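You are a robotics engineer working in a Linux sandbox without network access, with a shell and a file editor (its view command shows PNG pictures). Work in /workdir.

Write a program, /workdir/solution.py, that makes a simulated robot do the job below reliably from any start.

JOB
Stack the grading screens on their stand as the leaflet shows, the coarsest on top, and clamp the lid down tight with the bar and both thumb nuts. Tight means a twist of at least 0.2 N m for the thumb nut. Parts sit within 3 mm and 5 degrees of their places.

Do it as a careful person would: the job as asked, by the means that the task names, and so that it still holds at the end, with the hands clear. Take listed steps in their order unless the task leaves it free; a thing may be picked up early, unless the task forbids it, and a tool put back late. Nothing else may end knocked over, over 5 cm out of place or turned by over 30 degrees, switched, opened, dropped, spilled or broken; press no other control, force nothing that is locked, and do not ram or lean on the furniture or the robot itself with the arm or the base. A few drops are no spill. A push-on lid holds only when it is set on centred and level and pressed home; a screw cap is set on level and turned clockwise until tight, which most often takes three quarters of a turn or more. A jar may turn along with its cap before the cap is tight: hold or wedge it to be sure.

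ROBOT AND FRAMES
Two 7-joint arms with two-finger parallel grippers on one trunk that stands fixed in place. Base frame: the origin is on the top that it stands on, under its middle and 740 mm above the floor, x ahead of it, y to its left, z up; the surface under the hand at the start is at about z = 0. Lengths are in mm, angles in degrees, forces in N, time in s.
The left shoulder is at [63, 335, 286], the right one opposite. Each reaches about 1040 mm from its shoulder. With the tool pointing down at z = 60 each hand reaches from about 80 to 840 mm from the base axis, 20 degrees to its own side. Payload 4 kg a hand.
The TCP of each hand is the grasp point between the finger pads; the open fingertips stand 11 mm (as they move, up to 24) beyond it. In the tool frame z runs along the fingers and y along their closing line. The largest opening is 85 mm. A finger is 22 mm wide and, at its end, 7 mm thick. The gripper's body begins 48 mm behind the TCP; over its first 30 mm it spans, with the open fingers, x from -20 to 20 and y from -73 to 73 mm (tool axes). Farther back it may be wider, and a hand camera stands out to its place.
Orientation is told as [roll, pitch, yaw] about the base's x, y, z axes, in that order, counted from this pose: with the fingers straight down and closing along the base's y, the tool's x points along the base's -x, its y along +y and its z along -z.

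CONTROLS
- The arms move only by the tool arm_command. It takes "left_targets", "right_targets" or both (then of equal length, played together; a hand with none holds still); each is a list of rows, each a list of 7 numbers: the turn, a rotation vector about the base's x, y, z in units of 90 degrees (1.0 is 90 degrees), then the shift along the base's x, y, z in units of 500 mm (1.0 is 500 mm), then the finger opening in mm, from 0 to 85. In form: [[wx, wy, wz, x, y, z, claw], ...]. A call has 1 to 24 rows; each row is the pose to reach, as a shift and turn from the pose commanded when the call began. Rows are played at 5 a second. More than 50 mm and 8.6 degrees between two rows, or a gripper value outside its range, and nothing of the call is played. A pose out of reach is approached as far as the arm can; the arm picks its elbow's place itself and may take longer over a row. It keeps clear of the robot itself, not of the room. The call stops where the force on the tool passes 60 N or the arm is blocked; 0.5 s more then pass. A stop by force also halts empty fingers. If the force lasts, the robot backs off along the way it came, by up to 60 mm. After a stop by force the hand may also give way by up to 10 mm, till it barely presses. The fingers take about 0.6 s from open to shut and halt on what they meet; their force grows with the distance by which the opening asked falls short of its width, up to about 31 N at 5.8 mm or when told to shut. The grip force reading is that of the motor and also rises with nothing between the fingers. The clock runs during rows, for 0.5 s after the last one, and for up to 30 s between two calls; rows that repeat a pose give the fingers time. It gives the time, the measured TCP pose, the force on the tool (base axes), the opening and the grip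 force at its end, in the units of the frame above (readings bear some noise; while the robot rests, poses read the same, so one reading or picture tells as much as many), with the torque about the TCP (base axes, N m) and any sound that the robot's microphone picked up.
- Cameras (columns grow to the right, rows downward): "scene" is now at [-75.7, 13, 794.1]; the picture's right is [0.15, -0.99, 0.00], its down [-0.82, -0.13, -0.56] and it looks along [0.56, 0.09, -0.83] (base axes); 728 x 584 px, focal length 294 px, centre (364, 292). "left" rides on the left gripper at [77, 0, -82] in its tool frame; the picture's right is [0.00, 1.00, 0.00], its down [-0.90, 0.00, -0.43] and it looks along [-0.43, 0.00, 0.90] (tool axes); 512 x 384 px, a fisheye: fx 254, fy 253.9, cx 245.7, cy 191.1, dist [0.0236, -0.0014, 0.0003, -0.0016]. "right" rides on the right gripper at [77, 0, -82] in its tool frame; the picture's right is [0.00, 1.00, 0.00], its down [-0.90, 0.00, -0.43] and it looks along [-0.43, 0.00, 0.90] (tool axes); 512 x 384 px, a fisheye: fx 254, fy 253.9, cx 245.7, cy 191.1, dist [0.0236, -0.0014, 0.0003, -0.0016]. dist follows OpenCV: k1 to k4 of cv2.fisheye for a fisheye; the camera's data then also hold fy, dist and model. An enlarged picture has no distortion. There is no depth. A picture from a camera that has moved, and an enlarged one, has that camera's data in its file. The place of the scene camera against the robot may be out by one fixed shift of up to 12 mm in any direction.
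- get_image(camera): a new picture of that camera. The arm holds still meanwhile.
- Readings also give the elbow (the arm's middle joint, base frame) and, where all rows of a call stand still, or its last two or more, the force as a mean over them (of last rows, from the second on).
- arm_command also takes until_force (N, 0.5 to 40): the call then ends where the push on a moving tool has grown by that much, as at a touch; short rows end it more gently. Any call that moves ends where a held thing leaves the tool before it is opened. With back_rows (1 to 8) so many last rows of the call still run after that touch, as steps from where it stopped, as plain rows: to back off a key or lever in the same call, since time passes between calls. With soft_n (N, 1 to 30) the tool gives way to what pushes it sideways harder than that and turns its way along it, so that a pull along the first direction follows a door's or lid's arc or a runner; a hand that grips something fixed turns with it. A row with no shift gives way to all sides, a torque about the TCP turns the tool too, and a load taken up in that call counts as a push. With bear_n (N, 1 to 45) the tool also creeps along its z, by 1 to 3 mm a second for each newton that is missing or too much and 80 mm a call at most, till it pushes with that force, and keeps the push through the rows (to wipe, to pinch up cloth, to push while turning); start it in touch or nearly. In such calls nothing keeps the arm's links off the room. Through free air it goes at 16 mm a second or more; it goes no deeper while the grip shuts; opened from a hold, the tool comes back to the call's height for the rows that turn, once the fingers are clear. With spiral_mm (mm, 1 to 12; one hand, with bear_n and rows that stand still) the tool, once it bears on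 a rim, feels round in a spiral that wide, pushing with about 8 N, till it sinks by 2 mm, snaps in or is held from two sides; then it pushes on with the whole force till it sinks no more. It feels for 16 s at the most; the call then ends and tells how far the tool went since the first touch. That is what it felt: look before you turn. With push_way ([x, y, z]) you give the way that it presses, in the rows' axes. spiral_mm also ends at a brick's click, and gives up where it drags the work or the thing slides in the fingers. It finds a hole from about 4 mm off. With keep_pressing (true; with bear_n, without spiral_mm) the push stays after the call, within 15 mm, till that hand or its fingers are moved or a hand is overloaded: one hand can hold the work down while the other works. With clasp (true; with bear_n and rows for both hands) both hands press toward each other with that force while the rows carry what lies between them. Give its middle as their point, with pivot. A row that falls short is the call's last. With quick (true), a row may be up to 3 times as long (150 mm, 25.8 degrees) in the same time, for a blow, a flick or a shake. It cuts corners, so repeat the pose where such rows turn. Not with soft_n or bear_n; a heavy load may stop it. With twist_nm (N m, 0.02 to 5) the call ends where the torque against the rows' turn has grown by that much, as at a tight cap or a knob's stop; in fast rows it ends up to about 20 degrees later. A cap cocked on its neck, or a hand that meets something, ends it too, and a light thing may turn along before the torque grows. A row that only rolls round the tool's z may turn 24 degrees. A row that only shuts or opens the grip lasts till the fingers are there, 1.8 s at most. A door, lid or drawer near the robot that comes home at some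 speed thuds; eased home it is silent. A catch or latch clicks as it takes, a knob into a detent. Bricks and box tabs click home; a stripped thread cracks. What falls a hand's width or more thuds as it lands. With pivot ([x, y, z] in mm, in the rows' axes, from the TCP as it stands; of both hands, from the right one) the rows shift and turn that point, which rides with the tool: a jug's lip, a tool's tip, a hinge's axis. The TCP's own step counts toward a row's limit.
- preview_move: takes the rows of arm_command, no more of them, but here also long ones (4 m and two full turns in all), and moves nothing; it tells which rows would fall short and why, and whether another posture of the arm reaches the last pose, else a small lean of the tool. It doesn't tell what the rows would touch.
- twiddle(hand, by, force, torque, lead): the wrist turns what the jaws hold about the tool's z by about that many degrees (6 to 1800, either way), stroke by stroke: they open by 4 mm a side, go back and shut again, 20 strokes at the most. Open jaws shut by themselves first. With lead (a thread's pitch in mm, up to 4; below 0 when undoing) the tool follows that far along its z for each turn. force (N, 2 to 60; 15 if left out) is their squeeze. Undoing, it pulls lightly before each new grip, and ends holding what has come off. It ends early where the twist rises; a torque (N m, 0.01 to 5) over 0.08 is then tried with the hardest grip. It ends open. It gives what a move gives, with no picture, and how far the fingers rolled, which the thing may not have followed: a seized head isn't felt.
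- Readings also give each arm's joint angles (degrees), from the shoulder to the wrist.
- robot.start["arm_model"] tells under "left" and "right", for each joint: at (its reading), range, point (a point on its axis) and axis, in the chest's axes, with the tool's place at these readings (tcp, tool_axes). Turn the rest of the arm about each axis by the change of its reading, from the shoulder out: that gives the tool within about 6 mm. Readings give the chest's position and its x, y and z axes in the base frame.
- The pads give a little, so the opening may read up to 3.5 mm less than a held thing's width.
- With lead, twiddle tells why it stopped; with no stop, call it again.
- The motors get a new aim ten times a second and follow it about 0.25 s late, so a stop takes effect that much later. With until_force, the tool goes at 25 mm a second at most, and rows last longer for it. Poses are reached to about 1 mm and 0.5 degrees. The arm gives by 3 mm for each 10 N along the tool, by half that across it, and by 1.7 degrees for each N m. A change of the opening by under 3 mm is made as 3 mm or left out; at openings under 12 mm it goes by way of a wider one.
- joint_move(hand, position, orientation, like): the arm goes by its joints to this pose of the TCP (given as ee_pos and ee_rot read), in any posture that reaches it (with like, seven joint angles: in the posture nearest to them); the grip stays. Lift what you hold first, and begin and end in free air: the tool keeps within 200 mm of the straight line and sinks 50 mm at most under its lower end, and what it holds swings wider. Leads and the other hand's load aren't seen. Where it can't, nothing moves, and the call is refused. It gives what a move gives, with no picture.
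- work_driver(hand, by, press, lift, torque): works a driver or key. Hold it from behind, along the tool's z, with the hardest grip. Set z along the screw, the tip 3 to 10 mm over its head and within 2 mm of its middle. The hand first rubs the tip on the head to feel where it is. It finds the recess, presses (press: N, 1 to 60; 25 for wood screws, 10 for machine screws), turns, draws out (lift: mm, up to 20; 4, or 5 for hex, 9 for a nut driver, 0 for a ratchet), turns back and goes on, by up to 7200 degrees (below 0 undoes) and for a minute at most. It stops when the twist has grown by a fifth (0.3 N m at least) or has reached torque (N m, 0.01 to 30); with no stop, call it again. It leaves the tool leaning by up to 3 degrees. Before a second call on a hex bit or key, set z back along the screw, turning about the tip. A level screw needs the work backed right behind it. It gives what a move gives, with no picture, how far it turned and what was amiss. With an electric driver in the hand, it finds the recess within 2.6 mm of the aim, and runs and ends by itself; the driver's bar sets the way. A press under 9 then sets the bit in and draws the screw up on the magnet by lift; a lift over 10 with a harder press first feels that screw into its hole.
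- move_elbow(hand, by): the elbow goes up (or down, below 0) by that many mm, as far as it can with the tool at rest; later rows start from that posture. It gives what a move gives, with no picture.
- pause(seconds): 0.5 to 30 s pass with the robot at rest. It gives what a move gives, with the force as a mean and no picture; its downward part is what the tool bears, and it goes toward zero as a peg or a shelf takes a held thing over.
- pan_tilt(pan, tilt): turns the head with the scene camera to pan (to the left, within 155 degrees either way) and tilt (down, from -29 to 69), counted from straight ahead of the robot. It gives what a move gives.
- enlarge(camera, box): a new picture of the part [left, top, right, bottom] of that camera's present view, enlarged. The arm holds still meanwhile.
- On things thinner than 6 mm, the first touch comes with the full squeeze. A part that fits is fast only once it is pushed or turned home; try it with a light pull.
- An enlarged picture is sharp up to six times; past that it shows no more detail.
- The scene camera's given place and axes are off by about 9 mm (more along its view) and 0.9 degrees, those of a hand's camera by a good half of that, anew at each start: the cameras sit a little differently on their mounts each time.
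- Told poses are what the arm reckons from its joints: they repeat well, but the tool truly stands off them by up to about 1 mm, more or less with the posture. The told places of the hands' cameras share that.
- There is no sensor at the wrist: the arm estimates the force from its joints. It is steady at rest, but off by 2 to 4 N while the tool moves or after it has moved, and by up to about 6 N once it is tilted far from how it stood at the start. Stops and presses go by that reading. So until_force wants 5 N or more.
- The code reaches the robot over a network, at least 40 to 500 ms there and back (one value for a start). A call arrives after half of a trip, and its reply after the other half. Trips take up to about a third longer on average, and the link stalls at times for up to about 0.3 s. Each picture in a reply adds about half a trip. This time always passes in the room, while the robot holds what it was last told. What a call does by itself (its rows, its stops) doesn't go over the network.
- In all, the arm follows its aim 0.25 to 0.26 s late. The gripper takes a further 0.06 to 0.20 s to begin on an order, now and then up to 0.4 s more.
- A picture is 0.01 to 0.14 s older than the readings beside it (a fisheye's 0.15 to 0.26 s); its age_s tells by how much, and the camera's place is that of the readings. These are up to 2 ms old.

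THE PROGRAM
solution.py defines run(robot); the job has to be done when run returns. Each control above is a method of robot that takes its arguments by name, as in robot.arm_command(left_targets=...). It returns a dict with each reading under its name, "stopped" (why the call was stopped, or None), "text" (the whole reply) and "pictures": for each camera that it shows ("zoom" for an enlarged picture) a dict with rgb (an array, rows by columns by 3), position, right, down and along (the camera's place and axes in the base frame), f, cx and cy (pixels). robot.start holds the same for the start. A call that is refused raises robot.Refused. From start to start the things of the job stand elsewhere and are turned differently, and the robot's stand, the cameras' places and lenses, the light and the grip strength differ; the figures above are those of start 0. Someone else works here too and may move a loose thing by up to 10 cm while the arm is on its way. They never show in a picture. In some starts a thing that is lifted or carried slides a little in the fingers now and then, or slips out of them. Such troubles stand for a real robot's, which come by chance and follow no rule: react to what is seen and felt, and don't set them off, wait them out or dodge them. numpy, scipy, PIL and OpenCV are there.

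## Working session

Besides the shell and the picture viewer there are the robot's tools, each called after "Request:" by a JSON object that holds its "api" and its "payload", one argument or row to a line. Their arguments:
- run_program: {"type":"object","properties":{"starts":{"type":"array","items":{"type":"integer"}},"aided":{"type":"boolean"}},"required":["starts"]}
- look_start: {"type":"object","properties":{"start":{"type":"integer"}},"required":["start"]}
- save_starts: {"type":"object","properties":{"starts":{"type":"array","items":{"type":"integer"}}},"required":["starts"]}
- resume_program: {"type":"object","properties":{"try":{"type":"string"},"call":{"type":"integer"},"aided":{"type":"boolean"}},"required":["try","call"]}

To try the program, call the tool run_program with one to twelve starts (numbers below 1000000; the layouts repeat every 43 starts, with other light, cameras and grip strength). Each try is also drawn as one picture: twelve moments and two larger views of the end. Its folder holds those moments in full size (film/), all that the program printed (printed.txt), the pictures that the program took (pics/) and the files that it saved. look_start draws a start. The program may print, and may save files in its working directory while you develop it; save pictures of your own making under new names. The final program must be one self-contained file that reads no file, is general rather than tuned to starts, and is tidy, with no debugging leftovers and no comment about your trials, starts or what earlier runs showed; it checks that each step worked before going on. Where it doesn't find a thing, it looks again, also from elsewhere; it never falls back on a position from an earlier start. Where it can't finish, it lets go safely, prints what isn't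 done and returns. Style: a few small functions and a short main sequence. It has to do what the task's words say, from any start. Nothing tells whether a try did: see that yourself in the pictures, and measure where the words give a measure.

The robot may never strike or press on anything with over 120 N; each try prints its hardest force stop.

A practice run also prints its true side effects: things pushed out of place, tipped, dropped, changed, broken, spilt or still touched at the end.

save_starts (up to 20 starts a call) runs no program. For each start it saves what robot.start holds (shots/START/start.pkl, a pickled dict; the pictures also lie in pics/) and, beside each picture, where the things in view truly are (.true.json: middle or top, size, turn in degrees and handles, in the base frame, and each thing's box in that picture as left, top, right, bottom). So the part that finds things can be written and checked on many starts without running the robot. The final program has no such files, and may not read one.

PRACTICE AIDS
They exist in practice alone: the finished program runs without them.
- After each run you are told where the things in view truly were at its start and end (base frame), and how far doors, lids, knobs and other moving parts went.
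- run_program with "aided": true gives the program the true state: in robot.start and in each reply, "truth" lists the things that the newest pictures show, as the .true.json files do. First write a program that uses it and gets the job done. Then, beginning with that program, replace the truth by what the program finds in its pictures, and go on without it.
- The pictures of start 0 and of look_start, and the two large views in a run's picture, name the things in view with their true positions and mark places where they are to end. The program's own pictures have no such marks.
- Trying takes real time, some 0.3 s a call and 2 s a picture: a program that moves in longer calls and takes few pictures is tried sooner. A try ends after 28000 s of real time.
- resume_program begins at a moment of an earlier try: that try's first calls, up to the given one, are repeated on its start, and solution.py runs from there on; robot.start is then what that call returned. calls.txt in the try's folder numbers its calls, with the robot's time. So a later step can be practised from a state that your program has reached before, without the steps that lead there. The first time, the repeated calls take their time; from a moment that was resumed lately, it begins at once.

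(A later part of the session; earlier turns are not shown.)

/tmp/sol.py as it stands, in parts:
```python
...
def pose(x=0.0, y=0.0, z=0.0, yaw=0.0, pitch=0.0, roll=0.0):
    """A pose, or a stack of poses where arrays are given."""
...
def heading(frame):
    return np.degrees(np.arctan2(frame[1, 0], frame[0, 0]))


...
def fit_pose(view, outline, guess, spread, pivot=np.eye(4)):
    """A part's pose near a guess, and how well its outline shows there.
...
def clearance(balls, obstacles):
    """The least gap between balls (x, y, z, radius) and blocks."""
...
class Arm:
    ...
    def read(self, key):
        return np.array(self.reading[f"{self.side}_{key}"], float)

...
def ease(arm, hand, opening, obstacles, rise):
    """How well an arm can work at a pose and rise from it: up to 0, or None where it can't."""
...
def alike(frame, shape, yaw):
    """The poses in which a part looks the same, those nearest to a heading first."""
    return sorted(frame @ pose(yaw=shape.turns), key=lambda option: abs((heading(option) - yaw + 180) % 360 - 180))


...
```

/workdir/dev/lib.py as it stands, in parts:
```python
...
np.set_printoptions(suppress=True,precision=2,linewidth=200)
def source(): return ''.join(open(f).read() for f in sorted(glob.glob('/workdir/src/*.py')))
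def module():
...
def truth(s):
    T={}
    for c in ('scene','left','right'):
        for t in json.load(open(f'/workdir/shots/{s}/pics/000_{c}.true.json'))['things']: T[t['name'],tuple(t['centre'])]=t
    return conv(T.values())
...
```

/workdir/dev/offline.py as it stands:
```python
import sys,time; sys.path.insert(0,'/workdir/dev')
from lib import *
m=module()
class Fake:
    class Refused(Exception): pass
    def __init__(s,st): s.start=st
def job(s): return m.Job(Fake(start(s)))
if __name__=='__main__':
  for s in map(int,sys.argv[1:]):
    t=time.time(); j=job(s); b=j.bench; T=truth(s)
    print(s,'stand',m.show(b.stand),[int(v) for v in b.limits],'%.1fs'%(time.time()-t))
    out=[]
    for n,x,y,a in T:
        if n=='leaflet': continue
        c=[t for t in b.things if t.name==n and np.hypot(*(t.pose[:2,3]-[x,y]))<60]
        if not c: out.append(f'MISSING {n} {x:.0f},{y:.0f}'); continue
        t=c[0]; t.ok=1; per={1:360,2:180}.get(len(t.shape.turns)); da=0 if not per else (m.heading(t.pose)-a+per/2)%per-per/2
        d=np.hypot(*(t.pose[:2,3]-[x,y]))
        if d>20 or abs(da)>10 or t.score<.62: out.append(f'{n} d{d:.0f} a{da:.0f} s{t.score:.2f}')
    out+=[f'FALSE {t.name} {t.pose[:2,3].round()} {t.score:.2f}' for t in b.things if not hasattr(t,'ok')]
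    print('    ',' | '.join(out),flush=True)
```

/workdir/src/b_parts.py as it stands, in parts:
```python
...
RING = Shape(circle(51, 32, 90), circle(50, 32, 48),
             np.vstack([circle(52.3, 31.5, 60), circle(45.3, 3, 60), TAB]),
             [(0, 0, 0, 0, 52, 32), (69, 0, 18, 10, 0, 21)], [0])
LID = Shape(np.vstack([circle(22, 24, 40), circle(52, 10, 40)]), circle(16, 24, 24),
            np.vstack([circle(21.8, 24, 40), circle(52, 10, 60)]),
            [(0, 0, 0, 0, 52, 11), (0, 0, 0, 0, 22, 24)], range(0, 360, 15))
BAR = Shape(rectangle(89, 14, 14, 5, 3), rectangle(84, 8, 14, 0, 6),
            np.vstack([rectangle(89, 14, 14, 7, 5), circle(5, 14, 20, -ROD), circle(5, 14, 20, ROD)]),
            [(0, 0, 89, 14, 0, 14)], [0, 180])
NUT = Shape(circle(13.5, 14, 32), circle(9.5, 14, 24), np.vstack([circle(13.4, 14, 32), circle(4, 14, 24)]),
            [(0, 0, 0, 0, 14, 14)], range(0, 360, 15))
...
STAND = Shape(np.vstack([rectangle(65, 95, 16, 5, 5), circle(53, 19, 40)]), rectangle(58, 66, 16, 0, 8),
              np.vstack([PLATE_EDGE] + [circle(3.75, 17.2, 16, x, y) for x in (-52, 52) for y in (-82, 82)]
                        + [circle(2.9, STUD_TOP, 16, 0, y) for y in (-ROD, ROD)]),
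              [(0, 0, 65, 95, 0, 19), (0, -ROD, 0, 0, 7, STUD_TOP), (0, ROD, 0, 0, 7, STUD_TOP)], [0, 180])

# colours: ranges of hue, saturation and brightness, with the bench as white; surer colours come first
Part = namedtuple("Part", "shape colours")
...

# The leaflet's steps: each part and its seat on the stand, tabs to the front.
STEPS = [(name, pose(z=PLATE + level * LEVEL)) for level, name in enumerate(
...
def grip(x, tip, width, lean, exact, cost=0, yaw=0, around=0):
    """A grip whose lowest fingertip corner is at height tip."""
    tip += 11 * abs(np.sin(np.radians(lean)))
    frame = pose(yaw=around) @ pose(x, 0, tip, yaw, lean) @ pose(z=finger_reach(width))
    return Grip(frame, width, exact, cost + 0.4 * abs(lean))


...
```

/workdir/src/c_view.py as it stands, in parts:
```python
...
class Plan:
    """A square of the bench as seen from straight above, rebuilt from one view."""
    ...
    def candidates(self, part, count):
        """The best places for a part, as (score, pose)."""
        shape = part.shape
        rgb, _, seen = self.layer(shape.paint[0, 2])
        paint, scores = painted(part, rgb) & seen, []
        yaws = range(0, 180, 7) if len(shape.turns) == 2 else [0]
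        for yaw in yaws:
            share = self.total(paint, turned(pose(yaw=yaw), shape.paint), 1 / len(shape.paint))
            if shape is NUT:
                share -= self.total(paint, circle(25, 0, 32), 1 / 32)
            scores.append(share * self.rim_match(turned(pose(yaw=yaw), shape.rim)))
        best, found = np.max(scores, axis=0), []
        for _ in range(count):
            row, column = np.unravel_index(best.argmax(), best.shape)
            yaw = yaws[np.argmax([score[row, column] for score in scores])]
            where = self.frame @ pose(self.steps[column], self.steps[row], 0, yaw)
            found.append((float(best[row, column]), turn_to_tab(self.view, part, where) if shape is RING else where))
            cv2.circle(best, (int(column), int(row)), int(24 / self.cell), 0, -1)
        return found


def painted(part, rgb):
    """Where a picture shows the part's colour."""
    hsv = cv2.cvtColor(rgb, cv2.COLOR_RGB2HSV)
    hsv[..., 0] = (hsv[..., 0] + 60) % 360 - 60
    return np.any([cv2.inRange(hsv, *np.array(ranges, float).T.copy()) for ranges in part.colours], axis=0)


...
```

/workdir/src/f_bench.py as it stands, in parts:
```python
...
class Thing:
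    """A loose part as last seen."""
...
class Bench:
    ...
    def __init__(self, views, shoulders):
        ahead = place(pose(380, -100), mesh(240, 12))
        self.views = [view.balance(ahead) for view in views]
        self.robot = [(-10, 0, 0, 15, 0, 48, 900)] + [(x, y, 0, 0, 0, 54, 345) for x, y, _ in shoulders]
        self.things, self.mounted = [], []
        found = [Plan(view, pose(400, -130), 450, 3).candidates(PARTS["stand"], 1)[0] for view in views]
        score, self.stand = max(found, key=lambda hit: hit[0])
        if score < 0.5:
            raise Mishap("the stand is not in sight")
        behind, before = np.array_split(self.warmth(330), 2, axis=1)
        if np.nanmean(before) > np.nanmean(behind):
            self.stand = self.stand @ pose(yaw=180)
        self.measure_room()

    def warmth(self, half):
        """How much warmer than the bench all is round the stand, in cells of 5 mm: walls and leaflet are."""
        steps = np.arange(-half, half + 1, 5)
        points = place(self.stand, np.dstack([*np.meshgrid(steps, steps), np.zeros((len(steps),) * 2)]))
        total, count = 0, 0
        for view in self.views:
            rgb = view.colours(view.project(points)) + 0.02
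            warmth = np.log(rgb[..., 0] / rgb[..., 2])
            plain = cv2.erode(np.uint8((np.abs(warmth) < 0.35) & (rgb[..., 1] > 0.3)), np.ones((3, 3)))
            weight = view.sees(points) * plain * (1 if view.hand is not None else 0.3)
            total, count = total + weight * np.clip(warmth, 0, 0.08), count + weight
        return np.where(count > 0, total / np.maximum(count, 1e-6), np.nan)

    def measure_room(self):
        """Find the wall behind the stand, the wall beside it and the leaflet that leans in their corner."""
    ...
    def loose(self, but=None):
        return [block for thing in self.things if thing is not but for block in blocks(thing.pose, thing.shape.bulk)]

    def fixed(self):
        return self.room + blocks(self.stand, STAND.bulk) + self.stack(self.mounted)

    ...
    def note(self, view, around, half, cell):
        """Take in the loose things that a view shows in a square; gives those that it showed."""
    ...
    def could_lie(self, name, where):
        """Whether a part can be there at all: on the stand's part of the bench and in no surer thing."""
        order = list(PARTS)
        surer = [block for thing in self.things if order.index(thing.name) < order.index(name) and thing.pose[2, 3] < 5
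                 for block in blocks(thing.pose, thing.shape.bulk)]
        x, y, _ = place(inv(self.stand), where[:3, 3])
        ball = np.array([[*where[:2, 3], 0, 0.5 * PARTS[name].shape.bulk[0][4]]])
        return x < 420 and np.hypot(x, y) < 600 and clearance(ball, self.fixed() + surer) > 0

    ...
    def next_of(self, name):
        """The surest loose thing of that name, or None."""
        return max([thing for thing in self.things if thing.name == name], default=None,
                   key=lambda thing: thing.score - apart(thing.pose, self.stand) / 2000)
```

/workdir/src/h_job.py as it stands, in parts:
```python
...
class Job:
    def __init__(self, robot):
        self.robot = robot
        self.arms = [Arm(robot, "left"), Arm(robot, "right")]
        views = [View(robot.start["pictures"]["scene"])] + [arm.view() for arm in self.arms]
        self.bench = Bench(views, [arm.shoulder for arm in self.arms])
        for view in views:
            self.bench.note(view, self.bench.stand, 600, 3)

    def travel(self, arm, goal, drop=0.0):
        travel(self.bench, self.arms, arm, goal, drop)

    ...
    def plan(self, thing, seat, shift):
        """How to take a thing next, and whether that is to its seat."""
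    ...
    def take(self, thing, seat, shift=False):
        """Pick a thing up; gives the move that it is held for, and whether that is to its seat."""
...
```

View /tmp/m.png

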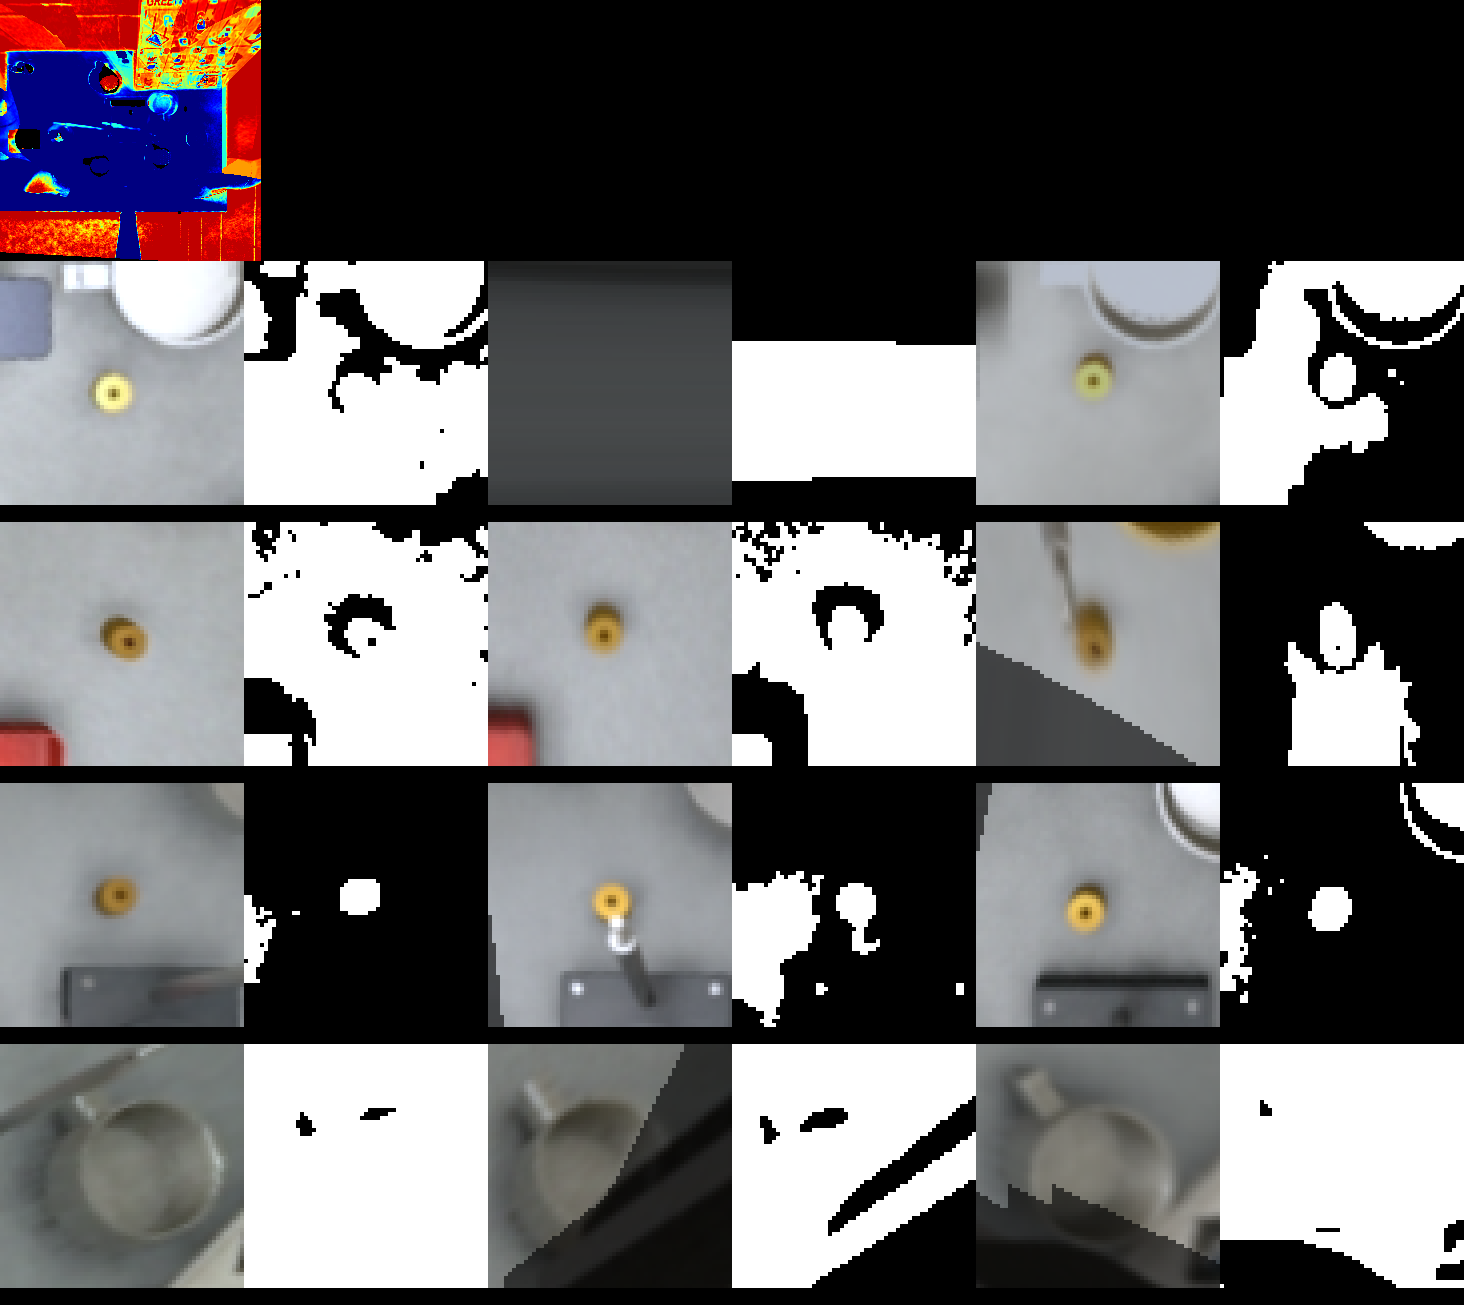

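```bash
cd /workdir && python - <<'E'
def sub(f,a,b):
    s=open('/workdir/src/'+f).read(); assert a in s,(f,a); open('/workdir/src/'+f,'w').write(s.replace(a,b))
open('/workdir/dev/ed.py','w').write('''def sub(f,a,b):
    s=open('/workdir/src/'+f).read(); assert a in s,(f,a); open('/workdir/src/'+f,'w').write(s.replace(a,b))
def between(f,a,b,new):
    s=open('/workdir/src/'+f).read(); i=s.index(a); j=s.index(b,i) if b else len(s); open('/workdir/src/'+f,'w').write(s[:i]+new+s[j:])
''')
import sys; sys.path.insert(0,'dev')
from ed import *
between('b_parts.py','# colours: ranges','# The leaflet','''# Ranges of hue, saturation and brightness, with the bench as white; the surer colours come first.
Part = namedtuple("Part", "shape hue saturation brightness")
ANY_HUE = (-60, 300)
PARTS = {
    "stand": Part(STAND, ANY_HUE, (0, 0.2), (0.25, 0.8)),
    "blue screen": Part(RING, (200, 240), (0.2, 1), (0.15, 9)),
    "green screen": Part(RING, (105, 155), (0.18, 1), (0.15, 9)),
    "yellow screen": Part(RING, (36, 55), (0.3, 1), (0.2, 9)),
    "red screen": Part(RING, (-15, 15), (0.22, 1), (0.2, 9)),
    "bar": Part(BAR, (22, 36), (0.27, 1), (0.35, 9)),
    "lid": Part(LID, ANY_HUE, (0, 1), (0, 0.5)),
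    "pan": Part(RING, ANY_HUE, (0, 0.22), (0.35, 9)),
    "nut": Part(NUT, (33, 70), (0.25, 1), (0.4, 9)),
}

''')
sub('c_view.py',"np.any([cv2.inRange(hsv, *np.array(ranges, float).T.copy()) for ranges in part.colours], axis=0)","cv2.inRange(hsv, *np.array(part[1:], float).T.copy()) > 0")
sub('c_view.py','''        paint, scores = painted(part, rgb) & seen, []
''','''        paint, scores = painted(part, rgb) & seen, []
        if shape is NUT:  # brass turns white where it mirrors a lamp
            around = cv2.morphologyEx(rgb[..., 0], cv2.MORPH_OPEN, np.ones((int(40 / self.cell),) * 2))
            paint |= seen & (rgb[..., 0] > 1.2 * around) & (rgb[..., 0] > 1.1)
''')
sub('f_bench.py','''        return x < 420 and np.hypot(x, y) < 600 and clearance(ball, self.fixed() + surer) > 0''','''        others = self.fixed() + surer if name in ("lid", "pan", "nut") else self.robot
        return x < 420 and np.hypot(x, y) < 600 and clearance(ball, others) > 0''')
sub('f_bench.py','''        return np.where(count > 0,''','''        for thing in self.things:
            count = count * (norm(points - thing.pose[:3, 3], axis=-1) > thing.shape.bulk[0][4] + 12)
        return np.where(count > 0,''')
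sub('f_bench.py','''        self.measure_room()

    def warmth''','''        for view in views:
            self.measure_room()
            self.note(view, self.stand, 600, 3)

    def warmth''')
sub('h_job.py','''        for view in views:
            self.bench.note(view, self.bench.stand, 600, 3)

    def travel''','''
    def travel''')
E
(python dev/offline.py 0 1 2 3 4 5 6 7 8 9 > /tmp/o1 2>&1 &) ; python dev/offline.py 10 11 12 13 14 15 16 17 18 19 > /tmp/o2 2>&1; sleep 3; cat /tmp/o1 /tmp/o2 | grep -v '^ *$'
cat > dev/plantest.py <<'E'
import sys; sys.path.insert(0,'/workdir/dev')
from offline import *
LEAF={}
def truebench(s):
    j=job(s); b=j.bench
    # stand from the leaflet-free rule: hand views are nearer the truth
    for v in b.views[1:]:
        sc,P=m.Plan(v,b.stand,170,2).candidates(m.PARTS['stand'],1)[0]
        if sc>0.6: b.stand=m.fit_pose(v,m.PLATE_EDGE,m.alike(P,m.STAND,m.heading(b.stand))[0],(2,2,0,3,0,0))[0]
    b.things=[m.Thing(n,m.pose(x,y,0,a),1) for n,x,y,a in truth(s) if n!='leaflet']; b.measure_room()
    for a in j.arms:
        n=sum(m.ease(a,b.stand@p,45,b.fixed()+b.loose(),0) is not None for p in (m.pose(71,0,320),m.pose(0,0,245,90),m.pose(0,0,245,-90),m.pose(100,0,190,0,20),m.pose(50,0,90),m.pose(70,0,110,0,-12)))
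        a.n=n
        if n>=3: a.stand=b.stand
    return j
if __name__=='__main__':
  for s in map(int,sys.argv[1:]):
    j=truebench(s); b=j.bench; out=[]; t0=time.time()
    for name,seat in m.STEPS:
        th=b.next_of(name)
        for k in range(3):
            try: mv,ts=j.plan(th,seat,False)
            except m.Mishap as e: out.append(f'{name} NONE'); break
            lean=np.degrees(np.arccos(min(1,mv.take[2,2])))
            if not ts or mv.worth<-3: out.append(f"{name.split()[0]}:{mv.arm.side[0]} {'' if ts else 'SHIFT '}w{mv.worth:.0f} l{lean:.0f}"+(' rim' if mv.grip.width<5 else ''))
            if ts: break
            th.pose=mv.put@m.inv(mv.grip.frame)
        b.things.remove(th); b.mounted.append((name,seat))
    print(s,[a.n for a in j.arms],'%.0fs'%(time.time()-t0),' | '.join(out),flush=True)
E
(python dev/plantest.py 0 1 2 3 4 5 6 7 8 9 > /tmp/o1 2>&1 &) ; python dev/plantest.py 10 11 12 13 14 15 16 17 18 19 > /tmp/o2 2>&1; sleep 20; cat /tmp/o1 /tmp/o2
```

```text
0 stand (334.0 -13.0 0.0 | 180.0 0.0 0.0) [-410, 470, -205, 20] 7.3s
1 stand (322.0 11.0 0.0 | 180.0 0.0 0.0) [-415, 505, -220, 30] 7.1s
     blue screen d26 a-2 s0.88 | nut d19 a0 s0.60
2 stand (541.0 -325.0 0.0 | -138.0 0.0 0.0) [-385, 475, -210, 5] 7.1s
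     pan d28 a-20 s0.65
3 stand (532.0 -325.0 0.0 | -131.0 0.0 0.0) [-410, 480, -195, 45] 6.8s
     MISSING pan 751,-377
4 stand (331.0 -7.0 0.0 | 180.0 0.0 0.0) [-405, 470, -210, 25] 7.0s
5 stand (325.0 38.0 0.0 | 180.0 0.0 0.0) [-415, 475, -230, 20] 7.1s
     nut d2 a0 s0.58
6 stand (343.0 -7.0 0.0 | 180.0 0.0 0.0) [-405, 480, -185, 25] 7.2s
7 stand (535.0 -319.0 0.0 | -138.0 0.0 0.0) [-370, 475, -195, 20] 6.9s
8 stand (283.0 41.0 0.0 | 180.0 0.0 0.0) [-415, 475, -225, -30] 7.0s
9 stand (343.0 -13.0 0.0 | 180.0 0.0 0.0) [-395, 470, -210, 35] 6.7s
10 stand (295.0 47.0 0.0 | 180.0 0.0 0.0) [-400, 485, -205, -25] 7.3s
     bar d7 a3 s0.57
11 stand (334.0 -10.0 0.0 | 180.0 0.0 0.0) [-415, 485, -210, 30] 7.0s
     nut d5 a0 s0.59
12 stand (331.0 -199.0 0.0 | 180.0 0.0 0.0) [-410, 480, -210, 30] 7.3s
     MISSING nut 157,-561
13 stand (343.0 -10.0 0.0 | 180.0 0.0 0.0) [-400, 485, -200, 30] 6.5s
14 stand (337.0 -1.0 0.0 | 180.0 0.0 0.0) [-400, 490, -190, 30] 6.8s
     nut d12 a0 s0.55
15 stand (532.0 -322.0 0.0 | -138.0 0.0 0.0) [-385, 480, -215, 20] 6.9s
     pan d25 a-21 s0.56
16 stand (328.0 -19.0 0.0 | 180.0 0.0 0.0) [-415, 470, -205, 10] 7.2s
17 stand (337.0 8.0 0.0 | 180.0 0.0 0.0) [-390, 490, -205, 10] 7.3s
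     yellow screen d20 a4 s0.86
18 stand (535.0 -325.0 0.0 | -138.0 0.0 0.0) [-390, 485, -200, 20] 7.0s
19 stand (349.0 -19.0 0.0 | 180.0 0.0 0.0) [-395, 475, -205, -145] 6.9s
     blue screen d17 a5 s0.55
0 [0, 0] 5s pan NONE | blue screen NONE | green screen NONE | yellow screen NONE | red screen NONE | lid NONE | bar NONE | nut NONE | nut NONE
1 [0, 0] 5s pan NONE | blue screen NONE | green screen NONE | yellow screen NONE | red screen NONE | lid NONE | bar NONE | nut NONE | nut NONE
2 [0, 0] 5s pan NONE | blue screen NONE | green screen NONE | yellow screen NONE | red screen NONE | lid NONE | bar NONE | nut NONE | nut NONE
3 [0, 0] 5s pan NONE | blue screen NONE | green screen NONE | yellow screen NONE | red screen NONE | lid NONE | bar NONE | nut NONE | nut NONE
4 [0, 0] 5s pan NONE | blue screen NONE | green screen NONE | yellow screen NONE | red screen NONE | lid NONE | bar NONE | nut NONE | nut NONE
5 [0, 0] 7s pan NONE | blue screen NONE | green screen NONE | yellow screen NONE | red screen NONE | lid NONE | bar NONE | nut NONE | nut NONE
6 [0, 0] 6s pan NONE | blue screen NONE | green screen NONE | yellow screen NONE | red screen NONE | lid NONE | bar NONE | nut NONE | nut NONE
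7 [0, 0] 4s pan NONE | blue screen NONE | green screen NONE | yellow screen NONE | red screen NONE | lid NONE | bar NONE | nut NONE | nut NONE
8 [0, 0] 4s pan NONE | blue screen NONE | green screen NONE | yellow screen NONE | red screen NONE | lid NONE | bar NONE | nut NONE | nut NONE
9 [0, 0] 5s pan NONE | blue screen NONE | green screen NONE | yellow screen NONE | red screen NONE | lid NONE | bar NONE | nut NONE | nut NONE
10 [0, 0] 4s pan NONE | blue screen NONE | green screen NONE | yellow screen NONE | red screen NONE | lid NONE | bar NONE | nut NONE | nut NONE
11 [0, 0] 5s pan NONE | blue screen NONE | green screen NONE | yellow screen NONE | red screen NONE | lid NONE | bar NONE | nut NONE | nut NONE
12 [0, 0] 4s pan NONE | blue screen NONE | green screen NONE | yellow screen NONE | red screen NONE | lid NONE | bar NONE | nut NONE | nut NONE
13 [0, 0] 5s pan NONE | blue screen NONE | green screen NONE | yellow screen NONE | red screen NONE | lid NONE | bar NONE | nut NONE | nut NONE
14 [0, 0] 5s pan NONE | blue screen NONE | green screen NONE | yellow screen NONE | red screen NONE | lid NONE | bar NONE | nut NONE | nut NONE
15 [0, 0] 5s pan NONE | blue screen NONE | green screen NONE | yellow screen NONE | red screen NONE | lid NONE | bar NONE | nut NONE | nut NONE
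16 [0, 0] 5s pan NONE | blue screen NONE | green screen NONE | yellow screen NONE | red screen NONE | lid NONE | bar NONE | nut NONE | nut NONE
17 [0, 0] 5s pan NONE | blue screen NONE | green screen NONE | yellow screen NONE | red screen NONE | lid NONE | bar NONE | nut NONE | nut NONE
18 [0, 0] 4s pan NONE | blue screen NONE | green screen NONE | yellow screen NONE | red screen NONE | lid NONE | bar NONE | nut NONE | nut NONE
19 [0, 0] 4s pan NONE | blue screen NONE | green screen NONE | yellow screen NONE | red screen NONE | lid NONE | bar NONE | nut NONE | nut NONE
```

```bash
cd /workdir; ls -la . src dev runs; wc -l src/*.py; cat src/a_head.py src/b_parts.py
```

```text
.:
total 44
drwxr-xr-x  8 agent agent 4096 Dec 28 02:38 .
drwxr-xr-x 22 root  root  4096 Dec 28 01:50 ..
drwxr-xr-x  2 agent agent 4096 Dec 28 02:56 dev
-rw-r--r--  1 agent agent  580 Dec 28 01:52 mont.py
drwxr-xr-x  2 agent agent 4096 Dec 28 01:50 pics
drwxr-xr-x 11 agent agent 4096 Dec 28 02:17 runs
drwxr-xr-x 22 agent agent 4096 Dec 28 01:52 shots
-rw-r--r--  1 agent agent 6662 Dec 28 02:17 solution.py
drwxr-xr-x  2 agent agent 4096 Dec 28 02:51 src
drwxr-xr-x  3 agent agent 4096 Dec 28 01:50 start0

dev:
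total 68
drwxr-xr-x 2 agent agent 4096 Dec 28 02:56 .
drwxr-xr-x 8 agent agent 4096 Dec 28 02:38 ..
-rw-r--r-- 1 agent agent 3638 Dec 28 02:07 base.py
-rw-r--r-- 1 agent agent 1623 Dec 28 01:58 cam.py
-rw-r--r-- 1 agent agent  833 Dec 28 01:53 e1.py
-rw-r--r-- 1 agent agent 1175 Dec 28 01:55 e2.py
-rw-r--r-- 1 agent agent 1378 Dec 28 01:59 e3.py
-rw-r--r-- 1 agent agent 1707 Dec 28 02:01 e4.py
-rw-r--r-- 1 agent agent 2375 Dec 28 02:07 e5.py
-rw-r--r-- 1 agent agent 1849 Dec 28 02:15 e6.py
-rw-r--r-- 1 agent agent 1508 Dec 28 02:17 e7.py
-rw-r--r-- 1 agent agent  285 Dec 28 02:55 ed.py
-rw-r--r-- 1 agent agent 2510 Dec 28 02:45 lib.py
-rw-r--r-- 1 agent agent 1516 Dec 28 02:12 model.py
-rw-r--r-- 1 agent agent 1042 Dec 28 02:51 offline.py
-rw-r--r-- 1 agent agent 1548 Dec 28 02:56 plantest.py
-rw-r--r-- 1 agent agent  296 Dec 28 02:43 stands.py

runs:
total 44
drwxr-xr-x 11 agent agent 4096 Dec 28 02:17 .
drwxr-xr-x  8 agent agent 4096 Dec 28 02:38 ..
drwxr-xr-x  4 agent agent 4096 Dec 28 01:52 002_start0
drwxr-xr-x  4 agent agent 4096 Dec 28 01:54 003_start0
drwxr-xr-x  4 agent agent 4096 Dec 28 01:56 004_start0
drwxr-xr-x  4 agent agent 4096 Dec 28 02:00 005_start0
drwxr-xr-x  4 agent agent 4096 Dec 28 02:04 006_start0
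drwxr-xr-x  4 agent agent 4096 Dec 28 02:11 007_start0
drwxr-xr-x  4 agent agent 4096 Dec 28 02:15 008_start0
drwxr-xr-x  4 agent agent 4096 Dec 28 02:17 009_start0
drwxr-xr-x  4 agent agent 4096 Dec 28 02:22 010_start0

src:
total 72
drwxr-xr-x 2 agent agent  4096 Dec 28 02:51 .
drwxr-xr-x 8 agent agent  4096 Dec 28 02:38 ..
-rw-r--r-- 1 agent agent  3221 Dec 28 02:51 a_head.py
-rw-r--r-- 1 agent agent  4397 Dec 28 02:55 b_parts.py
-rw-r--r-- 1 agent agent  7761 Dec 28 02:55 c_view.py
-rw-r--r-- 1 agent agent  3579 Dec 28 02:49 d_fit.py
-rw-r--r-- 1 agent agent  7769 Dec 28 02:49 e_arm.py
-rw-r--r-- 1 agent agent  6603 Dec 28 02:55 f_bench.py
-rw-r--r-- 1 agent agent  8042 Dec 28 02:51 g_motion.py
-rw-r--r-- 1 agent agent 10792 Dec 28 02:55 h_job.py
-rw-r--r-- 1 agent agent  1438 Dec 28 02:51 z_debug.py
   92 src/a_head.py
   76 src/b_parts.py
  147 src/c_view.py
   67 src/d_fit.py
  164 src/e_arm.py
  120 src/f_bench.py
  158 src/g_motion.py
  227 src/h_job.py
   44 src/z_debug.py
 1095 total
"""Stack the grading screens on their stand and clamp the lid down with the bar and both nuts.

Poses are 4 x 4 matrices in the base frame, in mm and degrees. A part's frame lies under its
middle with x along its tab or its length; the stand's x points to its front. A hand's frame lies
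at the TCP with z up the gripper and x away from the camera, as the robot's [roll, pitch, yaw] has it.
"""
import itertools
import time
from collections import namedtuple

import cv2
import numpy as np
from scipy.optimize import least_squares
from scipy.spatial.distance import cdist
from scipy.spatial.transform import Rotation

inv, norm = np.linalg.inv, np.linalg.norm


class Mishap(Exception):
    """A step went wrong; it may be tried again."""


class Slip(Mishap):
    """The hand lost what it held."""


# ---------------------------------------------------------------- geometry

def pose(x=0.0, y=0.0, z=0.0, yaw=0.0, pitch=0.0, roll=0.0):
    """A pose, or a stack of poses where arrays are given."""
    values = np.stack(np.broadcast_arrays(x, y, z, roll, pitch, yaw), -1)
    matrix = np.tile(np.eye(4), values.shape[:-1] + (1, 1))
    matrix[..., :3, :3] = Rotation.from_euler("xyz", values[..., 3:], degrees=True).as_matrix()
    matrix[..., :3, 3] = values[..., :3]
    return matrix


def raised(frame, by):
    return pose(z=by) @ frame


def place(frame, points):
    """Points of a frame in the base frame."""
    return np.asarray(points, float) @ frame[:3, :3].T + frame[:3, 3]


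def turned(frames, edge):
    """An outline's points and tangents in the base frame, for one pose or a stack of them."""
    axes = np.swapaxes(frames[..., :3, :3], -1, -2)
    return np.concatenate([edge[:, :3] @ axes + frames[..., None, :3, 3], edge[:, 3:] @ axes], -1)


def heading(frame):
    return np.degrees(np.arctan2(frame[1, 0], frame[0, 0]))


def turn_between(a, b):
    """Rotation vector, in degrees about the base's axes, that takes frame a to frame b."""
    return Rotation.from_matrix(b[:3, :3] @ a[:3, :3].T).as_rotvec(degrees=True)


def apart(a, b):
    """Level distance between two frames."""
    return norm(a[:2, 3] - b[:2, 3])


def mesh(half, step):
    """Points of a level square grid."""
    steps = np.arange(-half, half + 1, step)
    return np.array([(x, y, 0) for x in steps for y in steps], float)


def circle(radius, z, count, x=0.0, y=0.0):
    """Points of a level circle, each with its tangent."""
    angle = (np.arange(count) + 0.5) * 2 * np.pi / count
    cos, sin, zero = np.cos(angle), np.sin(angle), np.zeros(count)
    return np.c_[x + radius * cos, y + radius * sin, zero + z, -sin, cos, zero]


def line(start, end, count):
    """Points of a straight edge, each with its tangent."""
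    way = np.subtract(end, start)
    return np.c_[np.linspace(start, end, count), np.tile(way / norm(way), (count, 1))]


def rectangle(half_x, half_y, z, corner, step):
    """The straight parts of a level rectangle's sides."""
    x, y = half_x - corner, half_y - corner
    return np.vstack([line((-x, s * half_y, z), (x, s * half_y, z), int(2 * x / step) + 2) for s in (-1, 1)]
                     + [line((s * half_x, -y, z), (s * half_x, y, z), int(2 * y / step) + 2) for s in (-1, 1)])


# ---------------------------------------------------------------- the things of the job

ROD, STUD_TOP, PLATE, LEVEL = 74, 196, 16, 26  # rods' offset, their top, the seat's height, the rise per screen

# rim: edges by which a thing is found; paint: points that show its colour; outline: edges that its pose is
# fitted to; bulk: upright blocks (x, y, half length, half width, rounding, top); turns: yaws at which it is the same
Shape = namedtuple("Shape", "rim paint outline bulk turns")

TAB = np.vstack([line((60, side, 21), (83, side, 21), 8) for side in (-10, 10)] + [line((86.5, -7, 21), (86.5, 7, 21), 5)])
RING = Shape(circle(51, 32, 90), circle(50, 32, 48),
             np.vstack([circle(52.3, 31.5, 60), circle(45.3, 3, 60), TAB]),
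             [(0, 0, 0, 0, 52, 32), (69, 0, 18, 10, 0, 21)], [0])
LID = Shape(np.vstack([circle(22, 24, 40), circle(52, 10, 40)]), circle(16, 24, 24),
            np.vstack([circle(21.8, 24, 40), circle(52, 10, 60)]),
            [(0, 0, 0, 0, 52, 11), (0, 0, 0, 0, 22, 24)], range(0, 360, 15))
BAR = Shape(rectangle(89, 14, 14, 5, 3), rectangle(84, 8, 14, 0, 6),
            np.vstack([rectangle(89, 14, 14, 7, 5), circle(5, 14, 20, -ROD), circle(5, 14, 20, ROD)]),
            [(0, 0, 89, 14, 0, 14)], [0, 180])
NUT = Shape(circle(13.5, 14, 32), circle(9.5, 14, 24), np.vstack([circle(13.4, 14, 32), circle(4, 14, 24)]),
            [(0, 0, 0, 0, 14, 14)], range(0, 360, 15))
PLATE_EDGE = rectangle(65.2, 95.2, 13.5, 8, 12)
STAND = Shape(np.vstack([rectangle(65, 95, 16, 5, 5), circle(53, 19, 40)]), rectangle(58, 66, 16, 0, 8),
              np.vstack([PLATE_EDGE] + [circle(3.75, 17.2, 16, x, y) for x in (-52, 52) for y in (-82, 82)]
                        + [circle(2.9, STUD_TOP, 16, 0, y) for y in (-ROD, ROD)]),
              [(0, 0, 65, 95, 0, 19), (0, -ROD, 0, 0, 7, STUD_TOP), (0, ROD, 0, 0, 7, STUD_TOP)], [0, 180])

# Ranges of hue, saturation and brightness, with the bench as white; the surer colours come first.
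Part = namedtuple("Part", "shape hue saturation brightness")
ANY_HUE = (-60, 300)
PARTS = {
    "stand": Part(STAND, ANY_HUE, (0, 0.2), (0.25, 0.8)),
    "blue screen": Part(RING, (200, 240), (0.2, 1), (0.15, 9)),
    "green screen": Part(RING, (105, 155), (0.18, 1), (0.15, 9)),
    "yellow screen": Part(RING, (36, 55), (0.3, 1), (0.2, 9)),
    "red screen": Part(RING, (-15, 15), (0.22, 1), (0.2, 9)),
    "bar": Part(BAR, (22, 36), (0.27, 1), (0.35, 9)),
    "lid": Part(LID, ANY_HUE, (0, 1), (0, 0.5)),
    "pan": Part(RING, ANY_HUE, (0, 0.22), (0.35, 9)),
    "nut": Part(NUT, (33, 70), (0.25, 1), (0.4, 9)),
}

# The leaflet's steps: each part and its seat on the stand, tabs to the front.
STEPS = [(name, pose(z=PLATE + level * LEVEL)) for level, name in enumerate(
    ["pan", "blue screen", "green screen", "yellow screen", "red screen", "lid"])]
STEPS += [("bar", pose(z=170, yaw=90)), ("nut", pose(y=-ROD, z=184)), ("nut", pose(y=ROD, z=184))]

# frame: the hand in the part's frame; exact: fit to set the part on the stand, not only to shift it on the bench
Grip = namedtuple("Grip", "frame width exact cost")


def finger_reach(opening):
    """How far the fingertips stand beyond the TCP."""
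    return 24 - 13 * (opening / 85) ** 2.2


def grip(x, tip, width, lean, exact, cost=0, yaw=0, around=0):
    """A grip whose lowest fingertip corner is at height tip."""
    tip += 11 * abs(np.sin(np.radians(lean)))
    frame = pose(yaw=around) @ pose(x, 0, tip, yaw, lean) @ pose(z=finger_reach(width))
    return Grip(frame, width, exact, cost + 0.4 * abs(lean))


def grips(shape):
    leans = (0, 10, -10, 20, -20, 30, -30, 40, -40)
    if shape is RING:
        return ([grip(71 - 0.27 * min(lean, 0), 4, 20, lean, -20 <= lean <= 30) for lean in leans if lean >= -30]
                + [grip(71 + 0.27 * max(lean, 0), 4, 20, lean, False, 3, 180) for lean in leans if lean <= 30]
                + [grip(50, 14, 3.5, lean, False, 8, yaw, around)
                   for lean in leans[:5] for yaw in (90, -90) for around in range(45, 316, 45)])
    if shape is BAR:
        return [grip(x, 2.5, 28, lean, x == 0 and abs(lean) <= 20, 0.15 * abs(x)) for lean in leans for x in (0, -45, 45)]
    if shape is LID:
        return [grip(-4 * np.tan(np.radians(lean)), 13, 44, lean, -10 <= lean <= 30) for lean in leans]
    return [grip(-4 * np.tan(np.radians(lean)), 2.5, 27.5, lean, lean == 0) for lean in leans]
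```

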